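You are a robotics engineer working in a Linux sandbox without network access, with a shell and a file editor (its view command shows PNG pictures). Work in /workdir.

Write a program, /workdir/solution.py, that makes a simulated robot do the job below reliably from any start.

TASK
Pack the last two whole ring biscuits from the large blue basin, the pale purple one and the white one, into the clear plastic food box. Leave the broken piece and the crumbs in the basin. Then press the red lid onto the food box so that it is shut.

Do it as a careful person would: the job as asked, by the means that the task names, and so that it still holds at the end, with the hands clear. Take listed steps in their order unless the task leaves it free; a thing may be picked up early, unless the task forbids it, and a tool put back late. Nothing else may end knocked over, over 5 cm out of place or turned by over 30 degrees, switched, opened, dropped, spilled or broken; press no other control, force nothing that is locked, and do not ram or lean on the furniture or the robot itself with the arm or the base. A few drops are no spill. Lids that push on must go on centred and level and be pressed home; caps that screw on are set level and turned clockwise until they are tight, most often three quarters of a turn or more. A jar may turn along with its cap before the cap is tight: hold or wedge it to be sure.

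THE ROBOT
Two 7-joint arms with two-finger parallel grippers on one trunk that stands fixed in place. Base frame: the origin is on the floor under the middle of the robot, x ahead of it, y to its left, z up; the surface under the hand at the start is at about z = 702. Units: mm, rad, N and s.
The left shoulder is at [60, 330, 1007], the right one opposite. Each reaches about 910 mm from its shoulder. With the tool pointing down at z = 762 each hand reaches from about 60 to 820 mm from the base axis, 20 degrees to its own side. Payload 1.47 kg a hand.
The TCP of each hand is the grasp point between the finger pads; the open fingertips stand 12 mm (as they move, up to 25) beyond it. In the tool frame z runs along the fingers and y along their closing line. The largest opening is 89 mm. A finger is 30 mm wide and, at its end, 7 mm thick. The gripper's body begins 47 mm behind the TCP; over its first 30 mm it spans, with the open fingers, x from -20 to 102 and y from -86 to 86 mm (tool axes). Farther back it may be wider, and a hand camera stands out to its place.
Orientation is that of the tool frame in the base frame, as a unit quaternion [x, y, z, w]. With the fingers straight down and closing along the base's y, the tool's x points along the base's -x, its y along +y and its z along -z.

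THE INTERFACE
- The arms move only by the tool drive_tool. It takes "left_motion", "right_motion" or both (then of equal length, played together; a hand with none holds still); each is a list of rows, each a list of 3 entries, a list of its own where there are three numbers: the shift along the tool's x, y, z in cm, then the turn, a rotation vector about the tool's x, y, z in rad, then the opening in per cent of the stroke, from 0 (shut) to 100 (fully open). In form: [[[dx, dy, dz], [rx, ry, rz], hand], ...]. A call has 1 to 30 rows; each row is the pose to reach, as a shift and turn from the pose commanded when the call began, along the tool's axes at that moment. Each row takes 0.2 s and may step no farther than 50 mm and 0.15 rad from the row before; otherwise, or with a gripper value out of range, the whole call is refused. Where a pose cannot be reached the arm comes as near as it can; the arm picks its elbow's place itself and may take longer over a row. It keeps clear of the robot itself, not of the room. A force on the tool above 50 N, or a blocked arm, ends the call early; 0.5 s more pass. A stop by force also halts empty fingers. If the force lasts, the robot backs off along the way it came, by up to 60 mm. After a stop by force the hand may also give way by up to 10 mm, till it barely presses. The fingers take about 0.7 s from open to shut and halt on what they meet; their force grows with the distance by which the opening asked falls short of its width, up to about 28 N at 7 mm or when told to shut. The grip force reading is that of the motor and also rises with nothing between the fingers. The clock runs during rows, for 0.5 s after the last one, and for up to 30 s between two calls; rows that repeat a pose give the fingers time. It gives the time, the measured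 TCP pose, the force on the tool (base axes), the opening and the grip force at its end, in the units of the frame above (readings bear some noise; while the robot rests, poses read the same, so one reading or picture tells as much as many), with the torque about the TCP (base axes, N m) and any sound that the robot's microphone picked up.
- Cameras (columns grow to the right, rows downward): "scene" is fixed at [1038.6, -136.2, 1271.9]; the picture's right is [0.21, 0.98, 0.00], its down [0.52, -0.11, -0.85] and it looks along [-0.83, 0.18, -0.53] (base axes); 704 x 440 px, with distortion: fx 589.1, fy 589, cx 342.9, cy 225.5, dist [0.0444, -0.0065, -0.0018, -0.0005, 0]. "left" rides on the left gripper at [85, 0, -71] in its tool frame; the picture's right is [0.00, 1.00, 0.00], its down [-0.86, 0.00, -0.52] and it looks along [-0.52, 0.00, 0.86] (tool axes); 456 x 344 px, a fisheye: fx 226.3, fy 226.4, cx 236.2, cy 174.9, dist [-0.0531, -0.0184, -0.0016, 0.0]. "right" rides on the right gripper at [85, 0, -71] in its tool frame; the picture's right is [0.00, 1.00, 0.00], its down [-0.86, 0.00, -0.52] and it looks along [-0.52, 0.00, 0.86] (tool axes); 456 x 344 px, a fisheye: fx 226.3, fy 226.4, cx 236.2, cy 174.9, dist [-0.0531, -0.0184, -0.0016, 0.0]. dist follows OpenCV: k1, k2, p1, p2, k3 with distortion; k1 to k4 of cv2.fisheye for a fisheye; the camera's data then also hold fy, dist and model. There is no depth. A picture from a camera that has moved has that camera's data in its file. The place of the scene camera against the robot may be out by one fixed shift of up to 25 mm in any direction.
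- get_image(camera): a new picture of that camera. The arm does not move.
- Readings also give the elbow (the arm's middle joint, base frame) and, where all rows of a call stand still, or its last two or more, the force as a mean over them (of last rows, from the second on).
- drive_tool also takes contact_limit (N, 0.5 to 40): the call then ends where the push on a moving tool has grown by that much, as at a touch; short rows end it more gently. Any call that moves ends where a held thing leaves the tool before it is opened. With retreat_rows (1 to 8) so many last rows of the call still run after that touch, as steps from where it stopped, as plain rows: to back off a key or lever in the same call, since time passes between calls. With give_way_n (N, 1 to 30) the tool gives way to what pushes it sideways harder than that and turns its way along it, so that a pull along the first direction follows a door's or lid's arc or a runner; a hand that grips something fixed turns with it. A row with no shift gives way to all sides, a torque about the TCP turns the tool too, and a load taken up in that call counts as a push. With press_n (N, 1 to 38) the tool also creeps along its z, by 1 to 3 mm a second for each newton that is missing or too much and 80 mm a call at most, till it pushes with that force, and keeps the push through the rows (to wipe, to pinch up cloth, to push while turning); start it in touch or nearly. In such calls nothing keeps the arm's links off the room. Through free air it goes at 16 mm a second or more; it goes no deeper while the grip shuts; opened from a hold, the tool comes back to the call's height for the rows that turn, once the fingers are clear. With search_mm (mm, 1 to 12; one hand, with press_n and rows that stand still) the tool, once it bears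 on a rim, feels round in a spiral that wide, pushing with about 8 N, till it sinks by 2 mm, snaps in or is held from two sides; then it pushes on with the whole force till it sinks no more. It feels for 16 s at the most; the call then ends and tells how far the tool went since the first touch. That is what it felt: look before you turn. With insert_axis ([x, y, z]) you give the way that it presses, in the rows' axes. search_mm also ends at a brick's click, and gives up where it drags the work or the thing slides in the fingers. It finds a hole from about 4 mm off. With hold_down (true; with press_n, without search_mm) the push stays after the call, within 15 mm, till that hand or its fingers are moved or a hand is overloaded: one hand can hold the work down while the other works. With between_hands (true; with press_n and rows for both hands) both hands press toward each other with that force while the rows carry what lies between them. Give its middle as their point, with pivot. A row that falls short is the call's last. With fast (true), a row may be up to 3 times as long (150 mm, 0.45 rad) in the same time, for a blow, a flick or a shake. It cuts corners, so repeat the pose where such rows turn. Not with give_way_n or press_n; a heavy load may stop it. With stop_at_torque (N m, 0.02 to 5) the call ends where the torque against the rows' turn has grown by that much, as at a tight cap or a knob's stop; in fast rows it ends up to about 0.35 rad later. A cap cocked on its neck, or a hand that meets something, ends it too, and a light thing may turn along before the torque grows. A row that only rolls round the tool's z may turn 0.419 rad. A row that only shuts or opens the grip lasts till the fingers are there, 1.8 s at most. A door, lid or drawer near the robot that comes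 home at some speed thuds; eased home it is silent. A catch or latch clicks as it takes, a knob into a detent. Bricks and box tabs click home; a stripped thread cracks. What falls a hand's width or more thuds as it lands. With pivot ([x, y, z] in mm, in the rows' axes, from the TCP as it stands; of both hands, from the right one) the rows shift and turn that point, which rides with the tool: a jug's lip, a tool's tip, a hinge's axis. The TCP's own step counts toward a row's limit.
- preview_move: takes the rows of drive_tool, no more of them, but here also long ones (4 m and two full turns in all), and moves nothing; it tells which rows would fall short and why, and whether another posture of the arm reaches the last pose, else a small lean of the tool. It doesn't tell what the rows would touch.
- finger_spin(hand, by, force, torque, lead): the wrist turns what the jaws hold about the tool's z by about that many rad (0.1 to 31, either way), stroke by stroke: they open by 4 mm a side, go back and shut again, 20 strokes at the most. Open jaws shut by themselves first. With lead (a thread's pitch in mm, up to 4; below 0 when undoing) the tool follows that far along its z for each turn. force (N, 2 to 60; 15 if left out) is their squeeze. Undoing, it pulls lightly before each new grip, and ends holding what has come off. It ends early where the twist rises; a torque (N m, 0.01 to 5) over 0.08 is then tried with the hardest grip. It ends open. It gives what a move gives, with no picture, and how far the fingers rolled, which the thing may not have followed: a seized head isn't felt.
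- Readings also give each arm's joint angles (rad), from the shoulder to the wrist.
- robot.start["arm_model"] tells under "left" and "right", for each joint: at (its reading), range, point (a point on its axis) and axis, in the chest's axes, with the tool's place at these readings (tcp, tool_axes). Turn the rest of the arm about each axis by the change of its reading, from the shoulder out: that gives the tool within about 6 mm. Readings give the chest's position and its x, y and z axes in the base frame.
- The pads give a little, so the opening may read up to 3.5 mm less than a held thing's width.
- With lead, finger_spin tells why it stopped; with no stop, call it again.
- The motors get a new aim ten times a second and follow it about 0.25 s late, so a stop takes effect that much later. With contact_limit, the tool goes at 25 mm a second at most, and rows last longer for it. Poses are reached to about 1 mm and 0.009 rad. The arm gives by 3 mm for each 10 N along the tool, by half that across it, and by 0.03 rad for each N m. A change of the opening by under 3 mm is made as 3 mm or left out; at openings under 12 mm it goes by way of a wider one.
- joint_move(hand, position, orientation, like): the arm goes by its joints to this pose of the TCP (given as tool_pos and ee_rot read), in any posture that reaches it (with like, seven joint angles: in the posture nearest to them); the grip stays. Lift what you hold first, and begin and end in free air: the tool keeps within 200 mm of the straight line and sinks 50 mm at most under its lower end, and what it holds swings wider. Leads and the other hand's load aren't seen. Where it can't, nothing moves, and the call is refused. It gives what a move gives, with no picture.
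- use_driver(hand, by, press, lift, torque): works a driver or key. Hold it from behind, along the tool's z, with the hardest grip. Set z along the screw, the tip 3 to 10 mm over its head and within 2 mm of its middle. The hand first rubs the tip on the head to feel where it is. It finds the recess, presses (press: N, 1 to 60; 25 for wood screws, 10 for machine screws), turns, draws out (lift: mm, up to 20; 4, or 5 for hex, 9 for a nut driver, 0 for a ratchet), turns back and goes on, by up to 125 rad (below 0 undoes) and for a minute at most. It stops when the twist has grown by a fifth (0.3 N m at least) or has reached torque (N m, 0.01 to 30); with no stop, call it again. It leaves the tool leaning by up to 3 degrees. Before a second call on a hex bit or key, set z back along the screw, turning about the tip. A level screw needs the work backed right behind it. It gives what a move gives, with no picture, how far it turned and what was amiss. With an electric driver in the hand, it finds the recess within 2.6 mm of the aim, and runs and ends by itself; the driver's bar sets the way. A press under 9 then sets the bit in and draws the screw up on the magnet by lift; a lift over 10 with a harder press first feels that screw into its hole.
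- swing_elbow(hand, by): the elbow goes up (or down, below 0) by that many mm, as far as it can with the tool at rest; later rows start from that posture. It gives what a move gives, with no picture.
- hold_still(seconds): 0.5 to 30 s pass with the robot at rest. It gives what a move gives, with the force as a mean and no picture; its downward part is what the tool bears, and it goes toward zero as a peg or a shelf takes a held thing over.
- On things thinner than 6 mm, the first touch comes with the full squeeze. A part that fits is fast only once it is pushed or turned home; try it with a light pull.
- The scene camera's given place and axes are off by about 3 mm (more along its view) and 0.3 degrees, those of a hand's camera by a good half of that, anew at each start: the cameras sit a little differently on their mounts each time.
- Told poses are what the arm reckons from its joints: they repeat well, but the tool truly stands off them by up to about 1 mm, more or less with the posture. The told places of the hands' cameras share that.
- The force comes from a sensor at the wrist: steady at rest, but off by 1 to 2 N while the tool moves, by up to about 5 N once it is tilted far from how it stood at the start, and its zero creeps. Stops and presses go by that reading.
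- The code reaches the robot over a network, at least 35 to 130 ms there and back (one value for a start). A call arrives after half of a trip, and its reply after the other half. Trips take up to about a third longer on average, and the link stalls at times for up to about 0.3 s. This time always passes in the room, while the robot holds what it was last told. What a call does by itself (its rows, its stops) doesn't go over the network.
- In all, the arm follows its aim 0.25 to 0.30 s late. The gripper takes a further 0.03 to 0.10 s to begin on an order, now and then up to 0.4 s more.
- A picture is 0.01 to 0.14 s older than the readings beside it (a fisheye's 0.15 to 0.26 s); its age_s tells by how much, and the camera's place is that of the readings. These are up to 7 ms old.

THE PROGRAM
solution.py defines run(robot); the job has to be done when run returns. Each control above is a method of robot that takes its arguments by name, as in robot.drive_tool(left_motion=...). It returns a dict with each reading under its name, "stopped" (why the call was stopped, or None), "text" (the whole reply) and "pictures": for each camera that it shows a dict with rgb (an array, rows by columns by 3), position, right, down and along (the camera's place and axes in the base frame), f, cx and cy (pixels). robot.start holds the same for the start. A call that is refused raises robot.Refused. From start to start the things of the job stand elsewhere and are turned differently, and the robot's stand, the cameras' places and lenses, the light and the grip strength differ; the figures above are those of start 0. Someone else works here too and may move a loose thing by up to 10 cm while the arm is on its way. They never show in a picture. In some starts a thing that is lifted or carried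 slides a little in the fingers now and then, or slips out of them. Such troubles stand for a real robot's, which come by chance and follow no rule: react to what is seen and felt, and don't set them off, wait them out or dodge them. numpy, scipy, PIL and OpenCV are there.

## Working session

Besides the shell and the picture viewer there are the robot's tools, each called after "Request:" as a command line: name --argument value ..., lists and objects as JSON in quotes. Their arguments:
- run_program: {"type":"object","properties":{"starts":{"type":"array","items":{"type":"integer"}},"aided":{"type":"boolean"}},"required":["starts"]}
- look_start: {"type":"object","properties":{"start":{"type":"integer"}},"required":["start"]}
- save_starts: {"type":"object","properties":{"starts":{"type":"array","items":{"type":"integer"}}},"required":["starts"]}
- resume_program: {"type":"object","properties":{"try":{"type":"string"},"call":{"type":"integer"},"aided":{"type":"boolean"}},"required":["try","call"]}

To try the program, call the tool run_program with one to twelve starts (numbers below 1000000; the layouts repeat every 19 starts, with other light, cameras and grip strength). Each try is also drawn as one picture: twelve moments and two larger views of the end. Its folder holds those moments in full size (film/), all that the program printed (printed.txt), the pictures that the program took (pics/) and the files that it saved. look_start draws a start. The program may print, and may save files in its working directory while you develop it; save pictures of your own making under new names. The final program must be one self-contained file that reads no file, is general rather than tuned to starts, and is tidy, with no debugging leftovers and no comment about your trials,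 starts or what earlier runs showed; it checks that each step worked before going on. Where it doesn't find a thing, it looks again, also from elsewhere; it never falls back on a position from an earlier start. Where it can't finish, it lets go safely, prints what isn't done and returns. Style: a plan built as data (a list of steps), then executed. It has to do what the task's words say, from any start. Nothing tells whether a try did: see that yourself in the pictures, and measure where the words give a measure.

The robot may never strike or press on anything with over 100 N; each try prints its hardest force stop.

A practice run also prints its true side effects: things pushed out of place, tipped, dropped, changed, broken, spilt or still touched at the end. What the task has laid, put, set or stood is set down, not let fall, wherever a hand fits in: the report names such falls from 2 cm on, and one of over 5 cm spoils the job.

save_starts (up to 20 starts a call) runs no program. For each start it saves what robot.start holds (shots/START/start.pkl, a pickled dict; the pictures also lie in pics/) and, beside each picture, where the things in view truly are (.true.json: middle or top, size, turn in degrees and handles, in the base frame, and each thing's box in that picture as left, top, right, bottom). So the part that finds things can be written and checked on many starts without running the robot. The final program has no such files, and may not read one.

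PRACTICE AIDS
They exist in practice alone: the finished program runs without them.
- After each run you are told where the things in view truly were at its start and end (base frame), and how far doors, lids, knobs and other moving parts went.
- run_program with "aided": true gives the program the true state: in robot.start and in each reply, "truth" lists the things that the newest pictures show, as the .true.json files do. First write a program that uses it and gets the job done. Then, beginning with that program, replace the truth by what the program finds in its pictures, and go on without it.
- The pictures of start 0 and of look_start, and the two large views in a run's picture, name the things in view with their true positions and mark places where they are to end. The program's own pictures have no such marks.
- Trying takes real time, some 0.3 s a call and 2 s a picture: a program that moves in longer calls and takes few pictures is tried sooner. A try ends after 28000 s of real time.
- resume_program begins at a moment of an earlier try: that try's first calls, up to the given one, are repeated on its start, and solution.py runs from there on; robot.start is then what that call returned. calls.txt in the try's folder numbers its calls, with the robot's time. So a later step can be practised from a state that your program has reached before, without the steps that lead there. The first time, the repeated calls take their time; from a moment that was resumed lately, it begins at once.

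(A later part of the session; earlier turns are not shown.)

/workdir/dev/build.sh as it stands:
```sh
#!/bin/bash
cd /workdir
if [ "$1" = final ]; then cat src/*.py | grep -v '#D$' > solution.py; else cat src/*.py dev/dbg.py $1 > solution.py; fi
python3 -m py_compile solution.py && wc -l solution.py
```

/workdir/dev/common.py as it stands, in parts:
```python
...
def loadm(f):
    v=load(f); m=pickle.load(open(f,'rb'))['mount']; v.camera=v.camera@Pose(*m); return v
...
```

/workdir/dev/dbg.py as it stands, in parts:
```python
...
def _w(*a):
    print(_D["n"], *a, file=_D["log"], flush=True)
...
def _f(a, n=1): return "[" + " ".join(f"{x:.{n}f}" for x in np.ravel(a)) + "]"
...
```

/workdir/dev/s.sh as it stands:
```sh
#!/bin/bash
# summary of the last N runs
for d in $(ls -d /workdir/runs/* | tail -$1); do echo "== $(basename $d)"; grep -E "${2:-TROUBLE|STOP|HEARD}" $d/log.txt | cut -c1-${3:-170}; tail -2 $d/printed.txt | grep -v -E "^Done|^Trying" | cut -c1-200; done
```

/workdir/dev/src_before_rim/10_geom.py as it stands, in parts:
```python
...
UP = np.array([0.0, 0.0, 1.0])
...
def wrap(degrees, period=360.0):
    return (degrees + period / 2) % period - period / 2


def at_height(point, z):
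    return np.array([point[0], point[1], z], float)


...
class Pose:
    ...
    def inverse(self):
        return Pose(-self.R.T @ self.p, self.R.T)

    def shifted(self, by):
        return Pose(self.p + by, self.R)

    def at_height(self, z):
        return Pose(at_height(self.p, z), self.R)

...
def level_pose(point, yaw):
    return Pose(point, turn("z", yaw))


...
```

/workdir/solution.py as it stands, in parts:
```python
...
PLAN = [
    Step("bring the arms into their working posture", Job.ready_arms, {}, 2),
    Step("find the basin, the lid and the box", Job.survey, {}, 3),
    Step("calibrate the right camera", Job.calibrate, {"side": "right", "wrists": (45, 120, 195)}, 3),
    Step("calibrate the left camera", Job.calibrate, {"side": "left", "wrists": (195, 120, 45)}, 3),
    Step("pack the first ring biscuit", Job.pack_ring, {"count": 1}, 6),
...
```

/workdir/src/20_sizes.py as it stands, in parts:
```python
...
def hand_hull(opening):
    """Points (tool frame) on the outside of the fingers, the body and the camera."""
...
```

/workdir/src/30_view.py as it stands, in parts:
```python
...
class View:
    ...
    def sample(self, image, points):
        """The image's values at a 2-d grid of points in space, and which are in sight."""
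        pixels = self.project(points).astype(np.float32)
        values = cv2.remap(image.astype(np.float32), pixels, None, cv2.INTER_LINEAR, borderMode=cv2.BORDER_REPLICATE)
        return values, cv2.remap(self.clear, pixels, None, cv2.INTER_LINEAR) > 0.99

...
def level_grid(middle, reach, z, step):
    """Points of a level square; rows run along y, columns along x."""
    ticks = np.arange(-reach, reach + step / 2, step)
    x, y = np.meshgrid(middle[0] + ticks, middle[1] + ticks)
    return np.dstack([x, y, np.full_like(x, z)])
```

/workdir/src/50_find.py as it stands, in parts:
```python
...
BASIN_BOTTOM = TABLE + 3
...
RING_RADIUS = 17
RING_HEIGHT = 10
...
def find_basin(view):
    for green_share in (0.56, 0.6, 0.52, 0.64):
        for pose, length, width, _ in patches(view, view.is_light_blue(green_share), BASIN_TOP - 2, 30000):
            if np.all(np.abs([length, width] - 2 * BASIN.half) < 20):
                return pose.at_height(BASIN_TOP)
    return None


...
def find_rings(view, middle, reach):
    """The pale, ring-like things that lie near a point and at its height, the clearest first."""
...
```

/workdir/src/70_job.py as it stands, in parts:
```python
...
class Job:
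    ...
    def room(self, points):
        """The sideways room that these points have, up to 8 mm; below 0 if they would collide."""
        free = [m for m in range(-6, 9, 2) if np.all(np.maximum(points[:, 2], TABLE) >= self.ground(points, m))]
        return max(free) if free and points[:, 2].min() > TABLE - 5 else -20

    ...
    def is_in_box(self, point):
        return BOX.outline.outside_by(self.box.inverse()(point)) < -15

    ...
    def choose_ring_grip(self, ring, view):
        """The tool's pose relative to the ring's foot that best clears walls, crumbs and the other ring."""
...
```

Request:
run_program --starts '[312,313,314,315,316,317,318,40321,150777,403118,688204,912345]'

```text
start 312: the program ran to its end; ended at 246 s after 145 calls; force stops 0; side effects: none; picture: runs/048_start312/film.png
truly, at the start (base frame, mm): ring biscuit middle [545.0, 260.0, 712.0], turned -90.0 degrees; food box middle [467.0, 53.0, 732.0], turned -95.0 degrees; ring biscuit middle [485.0, 250.0, 711.0], turned -90.0 degrees; lid middle [500.0, -130.0, 720.0], turned -90.0 degrees; large serving basin middle [500.0, 260.0, 743.0], turned -90.0 degrees; icing crumb middle [445.0, 265.0, 707.0], turned -92.0 degrees; broken biscuit middle [448.0, 292.0, 709.0], turned -92.0 degrees; icing crumb middle [436.0, 309.0, 708.0], turned -92.0 degrees
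truly, at the end (base frame, mm): ring biscuit middle [469.0, 79.0, 713.0], turned -124.0 degrees; food box middle [468.0, 55.0, 732.0], turned -94.0 degrees; ring biscuit middle [466.0, 31.0, 712.0], turned -173.0 degrees; large serving basin middle [500.0, 260.0, 743.0], turned -90.0 degrees; icing crumb middle [437.0, 310.0, 708.0], turned -92.0 degrees; icing crumb middle [452.0, 310.0, 708.0], turned -93.0 degrees; icing crumb middle [431.0, 299.0, 707.0], turned -92.0 degrees; broken biscuit middle [448.0, 292.0, 709.0], turned -92.0 degrees; icing crumb middle [430.0, 289.0, 707.0], turned -92.0 degrees; icing crumb middle [445.0, 265.0, 707.0], turned -92.0 degrees; tongs middle [475.0, -640.0, 717.0], turned 2.0 degrees; lid middle [468.0, 55.0, 761.0], turned -94.0 degrees; taped biscuit carton middle [806.0, 261.0, 822.0], turned -88.0 degrees
Done: both ring biscuits are in the food box, and its lid has snapped shut.

start 313: the program ran to its end; ended at 282 s after 184 calls; force stops 0; side effects: none; picture: runs/048_start313/film.png
truly, at the start (base frame, mm): ring biscuit middle [645.0, 260.0, 712.0], turned -90.0 degrees; food box middle [501.0, 99.0, 732.0], turned 2.0 degrees; ring biscuit middle [585.0, 250.0, 711.0], turned -90.0 degrees; lid middle [600.0, -130.0, 720.0], turned -90.0 degrees; large serving basin middle [600.0, 260.0, 743.0], turned -90.0 degrees; icing crumb middle [545.0, 265.0, 707.0], turned -92.0 degrees; broken biscuit middle [548.0, 292.0, 709.0], turned -92.0 degrees; icing crumb middle [536.0, 309.0, 708.0], turned -92.0 degrees; icing crumb middle [552.0, 310.0, 708.0], turned -93.0 degrees
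truly, at the end (base frame, mm): ring biscuit middle [651.0, 259.0, 712.0], turned -101.0 degrees; food box middle [501.0, 99.0, 732.0], turned 2.0 degrees; ring biscuit middle [585.0, 250.0, 711.0], turned -90.0 degrees; icing crumb middle [537.0, 309.0, 708.0], turned -92.0 degrees; icing crumb middle [552.0, 310.0, 708.0], turned -93.0 degrees; broken biscuit middle [548.0, 292.0, 709.0], turned -92.0 degrees; large serving basin middle [600.0, 260.0, 743.0], turned -90.0 degrees; icing crumb middle [545.0, 265.0, 707.0], turned -92.0 degrees; icing crumb middle [583.0, 216.0, 706.0], turned -92.0 degrees; lid middle [600.0, -130.0, 720.0], turned -90.0 degrees; tongs middle [575.0, -640.0, 717.0], turned 2.0 degrees
Trying to pack the first ring biscuit: stopped in row 3 (left hand): the held thing left the tool; the commanded pose is now the measured one
Trying to pack the first ring biscuit: stopped in row 4 (left hand): the held thing left the tool; the commanded pose is now the measured one
Trying to pack the first ring biscuit: stopped in row 3 (left hand): the held thing left the tool; the commanded pose is now the measured one
Trying to pack the first ring biscuit: stopped in row 3 (left hand): the held thing left the tool; the commanded pose is now the measured one
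Trying to pack the first ring biscuit: stopped in row 3 (left hand): the held thing left the tool; the commanded pose is now the measured one
Trying to pack the first ring biscuit: stopped in row 3 (left hand): the held thing left the tool; the commanded pose is now the measured one
Not done: pack the first ring biscuit; pack the second ring biscuit; lay the lid on the box; press the lid shut

start 314: the program ran to its end; ended at 259 s after 150 calls; force stops 0; side effects: none; picture: runs/048_start314/film.png
truly, at the start (base frame, mm): ring biscuit middle [595.0, 260.0, 712.0], turned -90.0 degrees; food box middle [545.0, 25.0, 732.0], turned -1.0 degrees; ring biscuit middle [535.0, 250.0, 711.0], turned -90.0 degrees; large serving basin middle [550.0, 260.0, 743.0], turned -90.0 degrees; icing crumb middle [486.0, 309.0, 708.0], turned -92.0 degrees; icing crumb middle [502.0, 310.0, 708.0], turned -93.0 degrees; icing crumb middle [481.0, 299.0, 707.0], turned -92.0 degrees; broken biscuit middle [498.0, 292.0, 709.0], turned -92.0 degrees; icing crumb middle [480.0, 288.0, 707.0], turned -92.0 degrees; lid middle [550.0, -130.0, 720.0], turned -90.0 degrees; icing crumb middle [495.0, 265.0, 707.0], turned -92.0 degrees; taped biscuit carton middle [856.0, 261.0, 822.0], turned -88.0 degrees
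truly, at the end (base frame, mm): ring biscuit middle [571.0, 22.0, 713.0], turned -39.0 degrees; food box middle [546.0, 23.0, 732.0], turned -1.0 degrees; ring biscuit middle [523.0, 22.0, 712.0], turned -80.0 degrees; large serving basin middle [550.0, 260.0, 743.0], turned -90.0 degrees; icing crumb middle [486.0, 309.0, 708.0], turned -92.0 degrees; icing crumb middle [481.0, 299.0, 707.0], turned -92.0 degrees; icing crumb middle [502.0, 310.0, 708.0], turned -93.0 degrees; icing crumb middle [480.0, 288.0, 707.0], turned -92.0 degrees; broken biscuit middle [498.0, 292.0, 709.0], turned -92.0 degrees; icing crumb middle [495.0, 265.0, 707.0], turned -92.0 degrees; tongs middle [525.0, -640.0, 717.0], turned 2.0 degrees; lid middle [546.0, 23.0, 761.0], turned -1.0 degrees
Done: both ring biscuits are in the food box, and its lid has snapped shut.

start 315: the program ran to its end; ended at 253 s after 147 calls; force stops 0; side effects: none; picture: runs/048_start315/film.png
truly, at the start (base frame, mm): ring biscuit middle [645.0, 210.0, 712.0], turned -90.0 degrees; food box middle [528.0, 8.0, 732.0], turned 136.0 degrees; ring biscuit middle [585.0, 200.0, 711.0], turned -90.0 degrees; large serving basin middle [600.0, 210.0, 743.0], turned -90.0 degrees; icing crumb middle [552.0, 260.0, 708.0], turned -93.0 degrees; icing crumb middle [536.0, 259.0, 708.0], turned -92.0 degrees; broken biscuit middle [548.0, 242.0, 709.0], turned -92.0 degrees; icing crumb middle [545.0, 215.0, 707.0], turned -92.0 degrees; lid middle [600.0, -180.0, 720.0], turned -90.0 degrees; taped biscuit carton middle [906.0, 211.0, 822.0], turned -88.0 degrees
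truly, at the end (base frame, mm): ring biscuit middle [546.0, -13.0, 713.0], turned -68.0 degrees; food box middle [528.0, 6.0, 732.0], turned 136.0 degrees; ring biscuit middle [511.0, 22.0, 712.0], turned -119.0 degrees; icing crumb middle [536.0, 259.0, 708.0], turned -92.0 degrees; icing crumb middle [552.0, 260.0, 708.0], turned -93.0 degrees; broken biscuit middle [548.0, 242.0, 709.0], turned -92.0 degrees; large serving basin middle [600.0, 210.0, 743.0], turned -90.0 degrees; icing crumb middle [545.0, 215.0, 707.0], turned -92.0 degrees; lid middle [528.0, 6.0, 761.0], turned -44.0 degrees; tongs middle [575.0, -690.0, 717.0], turned 2.0 degrees
Done: both ring biscuits are in the food box, and its lid has snapped shut.

start 316: the program ran to its end; ended at 250 s after 146 calls; force stops 0; side effects: none; picture: runs/048_start316/film.png
truly, at the start (base frame, mm): ring biscuit middle [595.0, 160.0, 712.0], turned -90.0 degrees; food box middle [507.0, -25.0, 732.0], turned 169.0 degrees; ring biscuit middle [535.0, 150.0, 711.0], turned -90.0 degrees; large serving basin middle [550.0, 160.0, 743.0], turned -90.0 degrees; icing crumb middle [495.0, 165.0, 707.0], turned -92.0 degrees; broken biscuit middle [498.0, 192.0, 709.0], turned -92.0 degrees; icing crumb middle [486.0, 209.0, 708.0], turned -92.0 degrees; icing crumb middle [502.0, 210.0, 708.0], turned -93.0 degrees; lid middle [550.0, -230.0, 720.0], turned -90.0 degrees
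truly, at the end (base frame, mm): ring biscuit middle [533.0, -30.0, 713.0], turned -41.0 degrees; food box middle [508.0, -25.0, 732.0], turned 169.0 degrees; ring biscuit middle [485.0, -21.0, 712.0], turned -82.0 degrees; icing crumb middle [486.0, 209.0, 708.0], turned -92.0 degrees; icing crumb middle [502.0, 210.0, 708.0], turned -93.0 degrees; broken biscuit middle [498.0, 192.0, 709.0], turned -92.0 degrees; large serving basin middle [550.0, 160.0, 743.0], turned -90.0 degrees; icing crumb middle [495.0, 165.0, 707.0], turned -92.0 degrees; lid middle [508.0, -25.0, 761.0], turned -11.0 degrees
Done: both ring biscuits are in the food box, and its lid has snapped shut.

start 317: the program ran to its end; ended at 254 s after 146 calls; force stops 0; side effects: none; picture: runs/048_start317/film.png
truly, at the start (base frame, mm): ring biscuit middle [595.0, 210.0, 712.0], turned -90.0 degrees; food box middle [469.0, -12.0, 732.0], turned 4.0 degrees; ring biscuit middle [535.0, 200.0, 711.0], turned -90.0 degrees; large serving basin middle [550.0, 210.0, 743.0], turned -90.0 degrees; broken biscuit middle [498.0, 242.0, 709.0], turned -92.0 degrees; icing crumb middle [486.0, 259.0, 708.0], turned -92.0 degrees; icing crumb middle [502.0, 260.0, 708.0], turned -93.0 degrees; icing crumb middle [495.0, 215.0, 707.0], turned -92.0 degrees; lid middle [550.0, -180.0, 720.0], turned -90.0 degrees; taped biscuit carton middle [856.0, 211.0, 822.0], turned -88.0 degrees
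truly, at the end (base frame, mm): ring biscuit middle [494.0, -13.0, 713.0], turned -26.0 degrees; food box middle [469.0, -13.0, 732.0], turned 3.0 degrees; ring biscuit middle [446.0, -15.0, 712.0], turned -68.0 degrees; icing crumb middle [486.0, 259.0, 708.0], turned -92.0 degrees; icing crumb middle [502.0, 260.0, 708.0], turned -93.0 degrees; large serving basin middle [550.0, 210.0, 743.0], turned -90.0 degrees; broken biscuit middle [498.0, 242.0, 709.0], turned -92.0 degrees; icing crumb middle [495.0, 215.0, 707.0], turned -92.0 degrees; lid middle [469.0, -13.0, 761.0], turned 3.0 degrees; tongs middle [525.0, -690.0, 717.0], turned 2.0 degrees
Done: both ring biscuits are in the food box, and its lid has snapped shut.

start 318: the program ran to its end; ended at 254 s after 146 calls; force stops 0; side effects: none; picture: runs/048_start318/film.png
truly, at the start (base frame, mm): ring biscuit middle [595.0, 210.0, 712.0], turned -90.0 degrees; food box middle [553.0, 26.0, 732.0], turned 171.0 degrees; ring biscuit middle [535.0, 200.0, 711.0], turned -90.0 degrees; large serving basin middle [550.0, 210.0, 743.0], turned -90.0 degrees; lid middle [550.0, -180.0, 720.0], turned -90.0 degrees; icing crumb middle [486.0, 260.0, 708.0], turned -92.0 degrees; broken biscuit middle [498.0, 242.0, 709.0], turned -92.0 degrees; icing crumb middle [495.0, 215.0, 707.0], turned -92.0 degrees
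truly, at the end (base frame, mm): ring biscuit middle [580.0, 21.0, 713.0], turned 171.0 degrees; food box middle [555.0, 25.0, 732.0], turned 171.0 degrees; ring biscuit middle [532.0, 29.0, 712.0], turned -80.0 degrees; icing crumb middle [486.0, 260.0, 708.0], turned -92.0 degrees; large serving basin middle [550.0, 210.0, 743.0], turned -90.0 degrees; broken biscuit middle [498.0, 242.0, 709.0], turned -92.0 degrees; icing crumb middle [495.0, 215.0, 707.0], turned -92.0 degrees; tongs middle [526.0, -690.0, 717.0], turned 2.0 degrees; lid middle [555.0, 25.0, 761.0], turned -9.0 degrees
Done: both ring biscuits are in the food box, and its lid has snapped shut.

start 40321: the program ran to its end; ended at 255 s after 146 calls; force stops 0; side effects: none; picture: runs/048_start40321/film.png
truly, at the start (base frame, mm): ring biscuit middle [595.0, 260.0, 712.0], turned -90.0 degrees; food box middle [507.0, 22.0, 732.0], turned -4.0 degrees; ring biscuit middle [535.0, 250.0, 711.0], turned -90.0 degrees; lid middle [550.0, -130.0, 720.0], turned -90.0 degrees; large serving basin middle [550.0, 260.0, 743.0], turned -90.0 degrees; icing crumb middle [495.0, 265.0, 707.0], turned -92.0 degrees; broken biscuit middle [498.0, 292.0, 709.0], turned -92.0 degrees; icing crumb middle [486.0, 309.0, 708.0], turned -92.0 degrees
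truly, at the end (base frame, mm): ring biscuit middle [532.0, 17.0, 713.0], turned 176.0 degrees; food box middle [508.0, 20.0, 732.0], turned -4.0 degrees; ring biscuit middle [485.0, 21.0, 712.0], turned -83.0 degrees; large serving basin middle [550.0, 260.0, 743.0], turned -90.0 degrees; icing crumb middle [486.0, 309.0, 708.0], turned -92.0 degrees; broken biscuit middle [498.0, 292.0, 709.0], turned -92.0 degrees; icing crumb middle [495.0, 265.0, 707.0], turned -92.0 degrees; tongs middle [525.0, -640.0, 717.0], turned 2.0 degrees; lid middle [508.0, 20.0, 761.0], turned -4.0 degrees
Done: both ring biscuits are in the food box, and its lid has snapped shut.

start 150777: the program ran to its end; ended at 407 s after 250 calls; force stops 0; side effects: none; picture: runs/048_start150777/film.png
truly, at the start (base frame, mm): ring biscuit middle [595.0, 160.0, 712.0], turned -90.0 degrees; food box middle [507.0, -25.0, 732.0], turned 169.0 degrees; ring biscuit middle [535.0, 150.0, 711.0], turned -90.0 degrees; large serving basin middle [550.0, 160.0, 743.0], turned -90.0 degrees; icing crumb middle [486.0, 209.0, 708.0], turned -92.0 degrees; broken biscuit middle [498.0, 192.0, 709.0], turned -92.0 degrees; icing crumb middle [495.0, 165.0, 707.0], turned -92.0 degrees; lid middle [550.0, -230.0, 720.0], turned -90.0 degrees
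truly, at the end (base frame, mm): ring biscuit middle [533.0, -31.0, 713.0], turned -146.0 degrees; food box middle [509.0, -25.0, 732.0], turned 169.0 degrees; ring biscuit middle [487.0, -23.0, 712.0], turned -83.0 degrees; icing crumb middle [486.0, 209.0, 708.0], turned -92.0 degrees; broken biscuit middle [498.0, 192.0, 709.0], turned -92.0 degrees; large serving basin middle [550.0, 160.0, 743.0], turned -90.0 degrees; icing crumb middle [495.0, 165.0, 707.0], turned -92.0 degrees; lid middle [509.0, -25.0, 761.0], turned -11.0 degrees; serving spoon middle [551.0, 696.0, 718.0], turned -89.0 degrees
Trying to pack the first ring biscuit: stopped in row 4 (left hand): the held thing left the tool; the commanded pose is now the measured one
Trying to pack the first ring biscuit: stopped in row 3 (left hand): the held thing left the tool; the commanded pose is now the measured one
Trying to pack the first ring biscuit: stopped in row 3 (left hand): the held thing left the tool; the commanded pose is now the measured one
Trying to pack the first ring biscuit: stopped in row 3 (left hand): the held thing left the tool; the commanded pose is now the measured one
Done: both ring biscuits are in the food box, and its lid has snapped shut.

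start 403118: the program ran to its end; ended at 247 s after 146 calls; force stops 0; side effects: none; picture: runs/048_start403118/film.png
truly, at the start (base frame, mm): ring biscuit middle [595.0, 210.0, 712.0], turned -90.0 degrees; food box middle [553.0, 26.0, 732.0], turned 171.0 degrees; ring biscuit middle [535.0, 200.0, 711.0], turned -90.0 degrees; large serving basin middle [550.0, 210.0, 743.0], turned -90.0 degrees; icing crumb middle [495.0, 215.0, 707.0], turned -92.0 degrees; broken biscuit middle [498.0, 242.0, 709.0], turned -92.0 degrees; icing crumb middle [486.0, 259.0, 708.0], turned -92.0 degrees; lid middle [550.0, -180.0, 720.0], turned -90.0 degrees
truly, at the end (base frame, mm): ring biscuit middle [577.0, 19.0, 713.0], turned -39.0 degrees; food box middle [554.0, 25.0, 732.0], turned 171.0 degrees; ring biscuit middle [531.0, 29.0, 712.0], turned -80.0 degrees; icing crumb middle [486.0, 259.0, 708.0], turned -92.0 degrees; large serving basin middle [550.0, 210.0, 743.0], turned -90.0 degrees; broken biscuit middle [498.0, 242.0, 709.0], turned -92.0 degrees; icing crumb middle [495.0, 215.0, 707.0], turned -92.0 degrees; tongs middle [525.0, -690.0, 717.0], turned 2.0 degrees; lid middle [554.0, 25.0, 761.0], turned -9.0 degrees
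Done: both ring biscuits are in the food box, and its lid has snapped shut.

start 688204: the program ran to its end; ended at 258 s after 145 calls; force stops 0; side effects: none; picture: runs/048_start688204/film.png
truly, at the start (base frame, mm): ring biscuit middle [595.0, 260.0, 712.0], turned -90.0 degrees; food box middle [548.0, 63.0, 732.0], turned -145.0 degrees; ring biscuit middle [535.0, 250.0, 711.0], turned -90.0 degrees; lid middle [550.0, -130.0, 720.0], turned -90.0 degrees; large serving basin middle [550.0, 260.0, 743.0], turned -90.0 degrees; icing crumb middle [495.0, 265.0, 707.0], turned -92.0 degrees; broken biscuit middle [498.0, 292.0, 709.0], turned -92.0 degrees; icing crumb middle [486.0, 309.0, 708.0], turned -92.0 degrees
truly, at the end (base frame, mm): ring biscuit middle [569.0, 76.0, 713.0], turned -145.0 degrees; food box middle [548.0, 63.0, 732.0], turned -145.0 degrees; ring biscuit middle [529.0, 50.0, 712.0], turned -43.0 degrees; large serving basin middle [550.0, 260.0, 743.0], turned -90.0 degrees; icing crumb middle [486.0, 309.0, 708.0], turned -92.0 degrees; broken biscuit middle [498.0, 292.0, 709.0], turned -92.0 degrees; icing crumb middle [495.0, 265.0, 707.0], turned -92.0 degrees; tongs middle [525.0, -640.0, 717.0], turned 2.0 degrees; lid middle [548.0, 63.0, 761.0], turned -145.0 degrees
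Done: both ring biscuits are in the food box, and its lid has snapped shut.

start 912345: the program ran to its end; ended at 263 s after 146 calls; force stops 0; side effects: none; picture: runs/048_start912345/film.png
truly, at the start (base frame, mm): ring biscuit middle [595.0, 260.0, 712.0], turned -90.0 degrees; food box middle [507.0, 22.0, 732.0], turned -4.0 degrees; ring biscuit middle [535.0, 250.0, 711.0], turned -90.0 degrees; lid middle [550.0, -130.0, 720.0], turned -90.0 degrees; large serving basin middle [550.0, 260.0, 743.0], turned -90.0 degrees; icing crumb middle [495.0, 265.0, 707.0], turned -92.0 degrees; broken biscuit middle [498.0, 292.0, 709.0], turned -92.0 degrees; icing crumb middle [486.0, 309.0, 708.0], turned -92.0 degrees; icing crumb middle [502.0, 310.0, 708.0], turned -93.0 degrees
truly, at the end (base frame, mm): ring biscuit middle [533.0, 20.0, 713.0], turned 176.0 degrees; food box middle [508.0, 23.0, 732.0], turned -4.0 degrees; ring biscuit middle [484.0, 25.0, 712.0], turned -83.0 degrees; large serving basin middle [550.0, 260.0, 743.0], turned -90.0 degrees; icing crumb middle [486.0, 309.0, 708.0], turned -92.0 degrees; icing crumb middle [502.0, 310.0, 708.0], turned -93.0 degrees; broken biscuit middle [498.0, 292.0, 709.0], turned -92.0 degrees; icing crumb middle [495.0, 265.0, 707.0], turned -92.0 degrees; tongs middle [525.0, -640.0, 717.0], turned 2.0 degrees; lid middle [508.0, 23.0, 761.0], turned -4.0 degrees
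Done: both ring biscuits are in the food box, and its lid has snapped shut.
```

View /workdir/runs/047_start308/film.png

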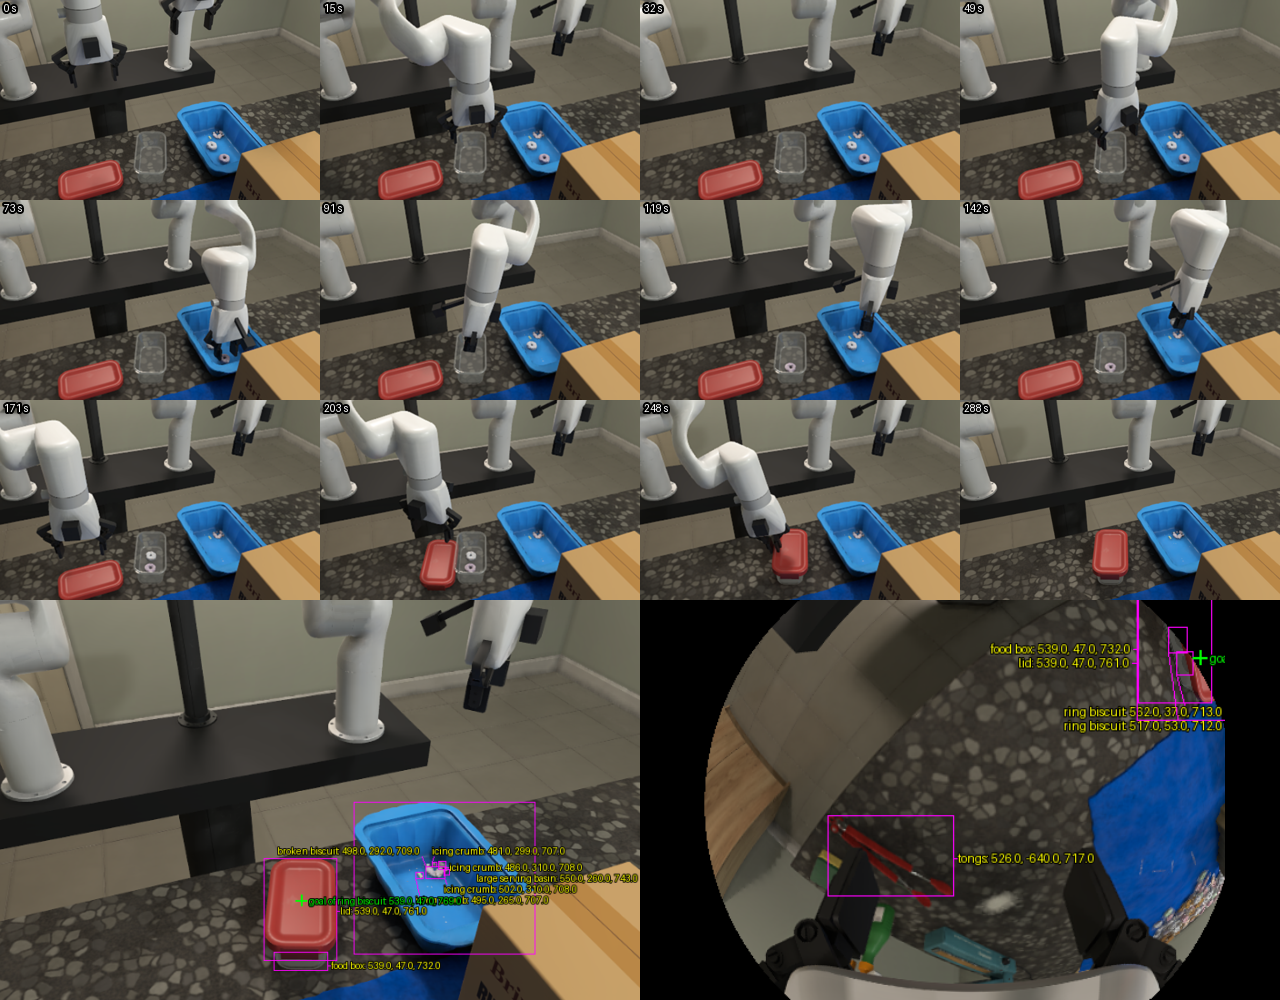

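```bash
cd /workdir && md5sum solution.py && cp solution.py dev/final_v1.py && sed -n 38,75p runs/048_start313/calls.txt | tr '\n' ';' && cat > dev/x_two.py <<'E'

del PLAN[6:8]
_dc = dbg_call
def dbg_call(control, arguments, reply):
    _dc(control, arguments, reply)
    if reply.get("stopped") and "left the tool" in reply["stopped"]:
        _w("AT", _f(reply["left_tool_pos"]), reply["left_width"], reply["left_grip_force"], reply["left_contact_force"])
E
dev/build.sh dev/x_two.py
```

```text
d178ba2d12d484a1df79776ff07633da  solution.py
38 59.5 s hold_still;39 59.6 s get_image;40 62.6 s drive_tool;41 66.2 s drive_tool;42 67.2 s hold_still;43 67.3 s get_image;44 69.5 s drive_tool;45 74.9 s drive_tool;46 75.9 s drive_tool;47 76.9 s drive_tool;48 77.9 s drive_tool;49 78.9 s drive_tool;50 80.4 s drive_tool;51 81.6 s drive_tool;52 82.6 s drive_tool;53 83.6 s drive_tool;54 85.2 s drive_tool;55 86.3 s drive_tool;56 87.9 s drive_tool;57 90.3 s drive_tool;58 91.4 s hold_still;59 91.4 s get_image;60 94.5 s drive_tool;61 95.6 s hold_still;62 95.6 s get_image;63 97.5 s drive_tool;64 98.5 s hold_still;65 98.6 s get_image;66 101.1 s drive_tool;67 104.7 s drive_tool;68 105.8 s hold_still;69 105.8 s get_image;70 108.0 s drive_tool;71 113.5 s drive_tool;72 114.5 s drive_tool;73 115.5 s drive_tool;74 116.5 s drive_tool;75 117.5 s drive_tool;1178 solution.py
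```

Request:
run_program --starts '[313,150777]' --aided true

```text
start 313: the program ran to its end; ended at 285 s after 184 calls; force stops 0; side effects: none; picture: runs/049_start313/film.png
truly, at the start (base frame, mm): ring biscuit middle [645.0, 260.0, 712.0], turned -90.0 degrees; food box middle [501.0, 99.0, 732.0], turned 2.0 degrees; ring biscuit middle [585.0, 250.0, 711.0], turned -90.0 degrees; lid middle [600.0, -130.0, 720.0], turned -90.0 degrees; large serving basin middle [600.0, 260.0, 743.0], turned -90.0 degrees; icing crumb middle [545.0, 265.0, 707.0], turned -92.0 degrees; broken biscuit middle [548.0, 292.0, 709.0], turned -92.0 degrees; icing crumb middle [536.0, 309.0, 708.0], turned -92.0 degrees; icing crumb middle [552.0, 310.0, 708.0], turned -93.0 degrees
truly, at the end (base frame, mm): ring biscuit middle [657.0, 265.0, 712.0], turned -100.0 degrees; food box middle [501.0, 99.0, 732.0], turned 2.0 degrees; ring biscuit middle [585.0, 250.0, 711.0], turned -90.0 degrees; icing crumb middle [537.0, 309.0, 708.0], turned -92.0 degrees; icing crumb middle [552.0, 310.0, 708.0], turned -93.0 degrees; broken biscuit middle [548.0, 292.0, 709.0], turned -92.0 degrees; large serving basin middle [600.0, 260.0, 743.0], turned -90.0 degrees; icing crumb middle [545.0, 265.0, 707.0], turned -92.0 degrees; icing crumb middle [583.0, 216.0, 706.0], turned -92.0 degrees; lid middle [600.0, -130.0, 720.0], turned -90.0 degrees; tongs middle [575.0, -640.0, 717.0], turned 2.0 degrees
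Trying to pack the first ring biscuit: stopped in row 3 (left hand): the held thing left the tool; the commanded pose is now the measured one
Trying to pack the first ring biscuit: stopped in row 4 (left hand): the held thing left the tool; the commanded pose is now the measured one
Trying to pack the first ring biscuit: stopped in row 3 (left hand): the held thing left the tool; the commanded pose is now the measured one
Trying to pack the first ring biscuit: stopped in row 3 (left hand): the held thing left the tool; the commanded pose is now the measured one
Trying to pack the first ring biscuit: stopped in row 3 (left hand): the held thing left the tool; the commanded pose is now the measured one
Trying to pack the first ring biscuit: stopped in row 3 (left hand): the held thing left the tool; the commanded pose is now the measured one
Not done: pack the first ring biscuit; pack the second ring biscuit

start 150777: the program ran to its end; ended at 158 s after 96 calls; force stops 0; side effects: none; picture: runs/049_start150777/film.png
truly, at the start (base frame, mm): ring biscuit middle [595.0, 160.0, 712.0], turned -90.0 degrees; food box middle [507.0, -25.0, 732.0], turned 169.0 degrees; ring biscuit middle [535.0, 150.0, 711.0], turned -90.0 degrees; large serving basin middle [550.0, 160.0, 743.0], turned -90.0 degrees; icing crumb middle [486.0, 209.0, 708.0], turned -92.0 degrees; broken biscuit middle [498.0, 192.0, 709.0], turned -92.0 degrees; icing crumb middle [495.0, 165.0, 707.0], turned -92.0 degrees; lid middle [550.0, -230.0, 720.0], turned -90.0 degrees
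truly, at the end (base frame, mm): ring biscuit middle [532.0, -31.0, 713.0], turned -41.0 degrees; food box middle [507.0, -25.0, 732.0], turned 169.0 degrees; ring biscuit middle [485.0, -22.0, 712.0], turned -82.0 degrees; lid middle [550.0, -230.0, 720.0], turned -90.0 degrees; icing crumb middle [486.0, 209.0, 708.0], turned -92.0 degrees; broken biscuit middle [498.0, 192.0, 709.0], turned -92.0 degrees; large serving basin middle [550.0, 160.0, 743.0], turned -90.0 degrees; icing crumb middle [495.0, 165.0, 707.0], turned -92.0 degrees; serving spoon middle [551.0, 696.0, 718.0], turned -89.0 degrees
Done: both ring biscuits are in the food box, and its lid has snapped shut.
```

```bash
cd /workdir && dev/s.sh 2 "grip|floor|squeeze| set |AT|HEARD|MOVED" 120
```

```text
== 049_start150777
45 floor [0.6 -0.5 -2.5]
50 squeeze [31.2] [33.9] [5.1]
54 MOVED ring biscuit [595 160 712] -90.0 -> [529 -31 812] -42.0 t 0
57 set [0.5 0.3 -0.7] [5.9]
62 MOVED ring biscuit [529 -31 812] -42.0 -> [530 -31 713] -41.0 t 0
77 floor [0.4 -0.6 -2.5]
82 squeeze [31.2] [32.8] [3.7]
86 MOVED ring biscuit [535 150 711] -90.0 -> [484 -22 809] -82.0 t 0
89 set [0.1 -0.3 -0.6] [3.6]
94 MOVED ring biscuit [484 -22 809] -82.0 -> [485 -22 712] -82.0 t 0
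== 049_start313
45 floor [0.5 -0.5 -2.5]
50 AT [641.1 263.3 736.7] 32.5 7.8 [-0.2, 0.0, 1.1]
50 squeeze [31.2] [32.5] [7.8]
51 AT [640.6 263.5 767.1] 30.7 0.1 [0.3, -0.2, 0.5]
67 floor [0.1 -0.2 -2.4]
72 squeeze [31.2] [30.7] [23.5]
76 squeeze [30.4] [32.0] [5.8]
77 AT [641.7 262.7 774.4] 29.1 0.0 [-0.1, 0.3, 0.0]
93 floor [0.0 0.5 -2.5]
98 AT [644.7 263.2 736.8] 32.0 2.7 [0.3, 0.2, 0.8]
98 squeeze [31.2] [32.0] [2.7]
102 squeeze [30.4] [31.7] [3.7]
103 AT [643.7 263.5 767.7] 29.9 0.0 [0.0, 0.2, 0.1]
107 MOVED ring biscuit [645 260 712] -90.0 -> [651 262 712] -95.0 t 0
119 floor [0.4 0.6 -2.6]
124 squeeze [31.2] [31.2] [23.4]
128 squeeze [30.4] [32.0] [6.0]
129 AT [645.8 265.5 770.9] 29.1 0.0 [0.0, 0.1, -0.3]
133 MOVED ring biscuit [651 262 712] -95.0 -> [654 264 712] -97.0 t 0
145 floor [0.4 0.3 -2.5]
150 squeeze [31.2] [38.7] [0.1]
154 squeeze [30.4] [32.0] [3.7]
155 AT [649.0 266.9 762.8] 29.9 0.1 [-0.5, 0.2, 0.0]
171 floor [0.1 -0.4 -2.7]
176 squeeze [31.2] [32.5] [3.0]
180 squeeze [30.4] [32.0] [6.1]
181 AT [650.5 266.0 770.7] 29.1 0.1 [-0.2, 0.0, -0.4]
Not done: pack the first ring biscuit; pack the second ring biscuit
```

```bash
cd /workdir && cat > dev/t13.py <<'E'
from dev.common import *
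import sys
for pat in sys.argv[1:]:
  for d in sorted(glob.glob(f'runs/{pat}*')):
    out_=[]
    for l in open(d+'/log.txt'):
        if l.split()[1:2]==['rings']:
            v=loadm(f"{d}/v{int(l.split()[0]):03d}.pkl")
            if v.tool.p[2]<800:
                R=v.tool.R
                out_.append(f"p{np.degrees(np.arcsin(R[2,0])):.0f} r{np.degrees(np.arcsin(R[2,1])):.0f} y{wrap(v.tool.yaw+180):.0f}")
    print(d[5:],' | '.join(out_))
E
python3 -m dev.t13 049 041 042 034; grep -E "rings" runs/049_start313/log.txt | head -4 | cut -c1-200
```

```text
049_start150777 p-0 r0 y30 | p10 r0 y70
049_start313 p10 r-8 y100 | p10 r-8 y110 | p10 r-8 y120 | p10 r-8 y120 | p10 r-8 y120 | p10 r-8 y120
041_start200 p-0 r0 y30 | p10 r0 y80
041_start201 p-0 r-0 y30 | p10 r0 y80
041_start202 p10 r0 y-180 | p10 r0 y70
041_start203 p10 r0 y-180 | p10 r-0 y70
041_start204 p-0 r-0 y30 | p10 r-0 y70
041_start205 p10 r0 y-180 | p10 r0 y80
041_start206 p0 r0 y30 | p10 r-0 y70
041_start207 p-0 r-0 y30 | p10 r0 y70
041_start208 p10 r0 y180 | p10 r0 y80
041_start209 p10 r-0 y-180 | p10 r-0 y70
041_start210 p10 r0 y-180 | p10 r-0 y70
041_start211 p10 r-0 y-180 | p10 r0 y80
042_start0 p10 r-0 y180 | p10 r-0 y70
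042_start11 p10 r-0 y180 | p10 r0 y80
042_start14 p10 r-0 y-180 | p10 r-0 y70
042_start2 p0 r-0 y30 | p10 r-0 y80
042_start3 p10 r-0 y180 | p10 r0 y80
042_start4 p10 r-0 y180 | p10 r0 y80
042_start6 p-0 r0 y30 | p10 r-0 y80
042_start8 p10 r0 y-180 | p10 r-0 y80
034_start100 p10 r-0 y-180 | p10 r-0 y80
034_start101 p-0 r0 y30 | p10 r0 y80
034_start102 p10 r-0 y180 | p10 r-0 y70
034_start103 p0 r-0 y30 | p10 r0 y80
034_start104 p10 r0 y-180 | p10 r-0 y80
034_start105 p10 r-0 y180 | p10 r-0 y80
034_start106 p10 r-0 y180 | p10 r-0 y80
034_start107 p-0 r0 y10 | p10 r0 y70
034_start108 p10 r-0 y-180 | p10 r0 y70
034_start109 p0 r-0 y30 | p10 r-0 y70
034_start110 p10 r-0 y180 | p10 r0 y80
034_start111 p10 r-0 y180 | p10 r-0 y70
39 rings [583.6 250.9 705.0] s1.12 p1.02 [645.8 260.6 705.0] s0.63 p1.10 | T [645 260 712] -90 t0 | T [585 250 711] -90 t0
43 rings [645.0 262.2 705.0] s0.66 p1.10 | T [645 260 712] -90 t0 | T [585 250 711] -90 t0
61 rings [583.8 251.0 705.0] s1.12 p1.02 [647.6 260.7 705.0] s0.61 p1.10 | T [647 260 712] -93 t0 | T [585 250 711] -90 t0
65 rings [645.9 263.0 705.0] s0.58 p1.10 | T [647 260 712] -93 t0 | T [585 250 711] -90 t0
```

```bash
cd /workdir && python3 -m dev.t13 040; for s in 1 5 7 12 17; do echo -n "$s: "; grep -E " (floor|set|INJECT|TROUBLE) " runs/040_start$s/log.txt | awk '{printf "%s%s ", $2, ($2=="floor"?$5:($2=="TROUBLE"?"("$3$4")":""))}' | cut -c1-330; echo; done
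cat > dev/t14.py <<'E'
from dev.common import *
import sys
class L: readings={'arm_model':{s:{'point':[[60,330*k,0]]} for s,k in (('left',1),('right',-1))}}
class Rb: start=L.readings
def cases(pats):
  for pat in pats:
    for d in sorted(glob.glob(f'runs/{pat}*')):
      box=None
      for l in open(d+'/log.txt'):
        w=l.split()
        if w[1:2]==['box'] and 'mount' not in l: box=level_pose([float(x.strip('[]')) for x in w[2:5]],float(w[6]))
        if w[1:2]==['rings'] and len(w)>2 and w[2]!='|':
            n=int(w[0]); v=loadm(f"{d}/v{n:03d}.pkl")
            if v.tool.p[2]<800: continue
            prev=[f for f in sorted(glob.glob(d+'/v*.pkl')) if int(f[-7:-4])<n][-1]
            job=Job(Rb); job.box=box; job.basin=find_basin(loadm(prev))
            if job.basin is None: continue
            rs=[r for r in find_rings(v,at_height(job.basin.p,BASIN_BOTTOM),130) if r.whole and not job.is_in_box(r.foot)]
            if rs: yield d,n,job,max(rs,key=lambda r:r.purple),v
def desc(g): return f"p{np.degrees(np.arcsin(g.R[2,0])):.0f} r{np.degrees(np.arcsin(g.R[2,1])):.0f} y{wrap(g.yaw+180):.0f} off{g.inverse()(8*UP)[0]:.0f}"
if __name__=='__main__':
  for d,n,job,ring,view in cases(sys.argv[1:]):
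    if n>45: continue
    foot=ring.foot
    grid = level_grid(foot, 50, foot[2] + RING_HEIGHT / 2, 2.0)
    pale, _ = view.sample(view.rgb.min(axis=2), grid)
    apart = np.linalg.norm((grid - foot)[..., :2], axis=2)
    mask=(apart > RING_RADIUS + 4) & (pale > 0.75 * np.median(pale[apart < 13]))
    g=job.choose_ring_grip(ring,view)
    print(d[5:],job.basin.p.round(1),round(job.basin.yaw,1),foot.round(1),'clutter',mask.sum(),desc(g),job.room(g.shifted(foot)(hand_hull(44))))
    if '313' in d:
        rgb,_=view.sample(view.rgb,level_grid(foot,50,foot[2]+5,.25)); im=bgr(rgb)
        out([cv2.resize(bgr(view.rgb),im.shape[:2]),im,cv2.resize(np.dstack([mask]*3).astype(np.uint8)*255,im.shape[:2],interpolation=0)],3)
E
python3 -m dev.t14 049 041_start20[0-3]
```

```text
040_start1 p10 r-0 y180 | p0 r0 y90 | p10 r0 y110
040_start12 p-0 r0 y30 | p18 r-0 y120 | p10 r0 y110 | p10 r0 y70 | p10 r0 y-90 | p10 r0 y110 | p0 r-0 y-180
040_start17 p10 r0 y180 | p-0 r-8 y90 | p10 r0 y70
040_start5 p10 r0 y180 | p10 r-0 y140 | p10 r-0 y80 | p-0 r-0 y90
040_start7 p0 r0 y30 | p18 r0 y110 | p10 r0 y70 | p10 r0 y-180 | p10 r-0 y10 | p10 r-0 y-0
040_start9 p-0 r0 y30 | p10 r-0 y80
1: floor-2.3] INJECT TROUBLE(injected) floor-2.4] set floor-2.5] INJECT TROUBLE(injected) TROUBLE(noloose) TROUBLE(noloose) TROUBLE(noloose) TROUBLE(noloose) TROUBLE(noloose) 

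5: floor-2.2] INJECT TROUBLE(injected) floor-2.5] set floor-2.4] INJECT TROUBLE(injected) floor-2.5] set 

7: floor-2.5] INJECT TROUBLE(injected) floor-3.1] set floor-2.6] INJECT TROUBLE(injected) floor8.9] TROUBLE(thefingers) floor8.4] TROUBLE(thefingers) TROUBLE(noloose) TROUBLE(noloose) floor8.6] TROUBLE(thefingers) 

12: floor-2.2] INJECT TROUBLE(injected) floor5.7] TROUBLE(thefingers) floor7.5] TROUBLE(thefingers) floor8.0] TROUBLE(thefingers) floor5.8] TROUBLE(thefingers) floor-2.1] set floor-2.2] INJECT TROUBLE(injected) TROUBLE(stoppedin) TROUBLE(stoppedin) TROUBLE(stoppedin) TROUBLE(stoppedin) TROUBLE(stoppedin) 

17: floor-2.4] INJECT TROUBLE(injected) floor-2.4] set floor-2.4] INJECT TROUBLE(injected) TROUBLE(noloose) TROUBLE(noloose) TROUBLE(noloose) TROUBLE(noloose) TROUBLE(noloose) 

049_start150777 [550.7 158.8 785. ] 0.0 [596.4 159.7 705. ] clutter 37 p0 r0 y30 off0 2
049_start313 [599.8 260.7 785. ] 0.0 [645.8 260.6 705. ] clutter 131 p10 r-8 y100 off-3 8
041_start200 [550.3 259.7 785. ] 0.0 [596.  259.1 705. ] clutter 35 p0 r0 y30 off0 2
041_start201 [599.5 209.9 785. ] 0.0 [645.2 209.2 705. ] clutter 36 p0 r0 y30 off0 2
041_start202 [550.5 159.5 785. ] 0.0 [595.9 159.6 705. ] clutter 37 p10 r0 y-180 off-2 6
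041_start203 [550.6 209.9 785. ] 0.0 [596.4 209.8 705. ] clutter 35 p10 r0 y-180 off-2 6
```

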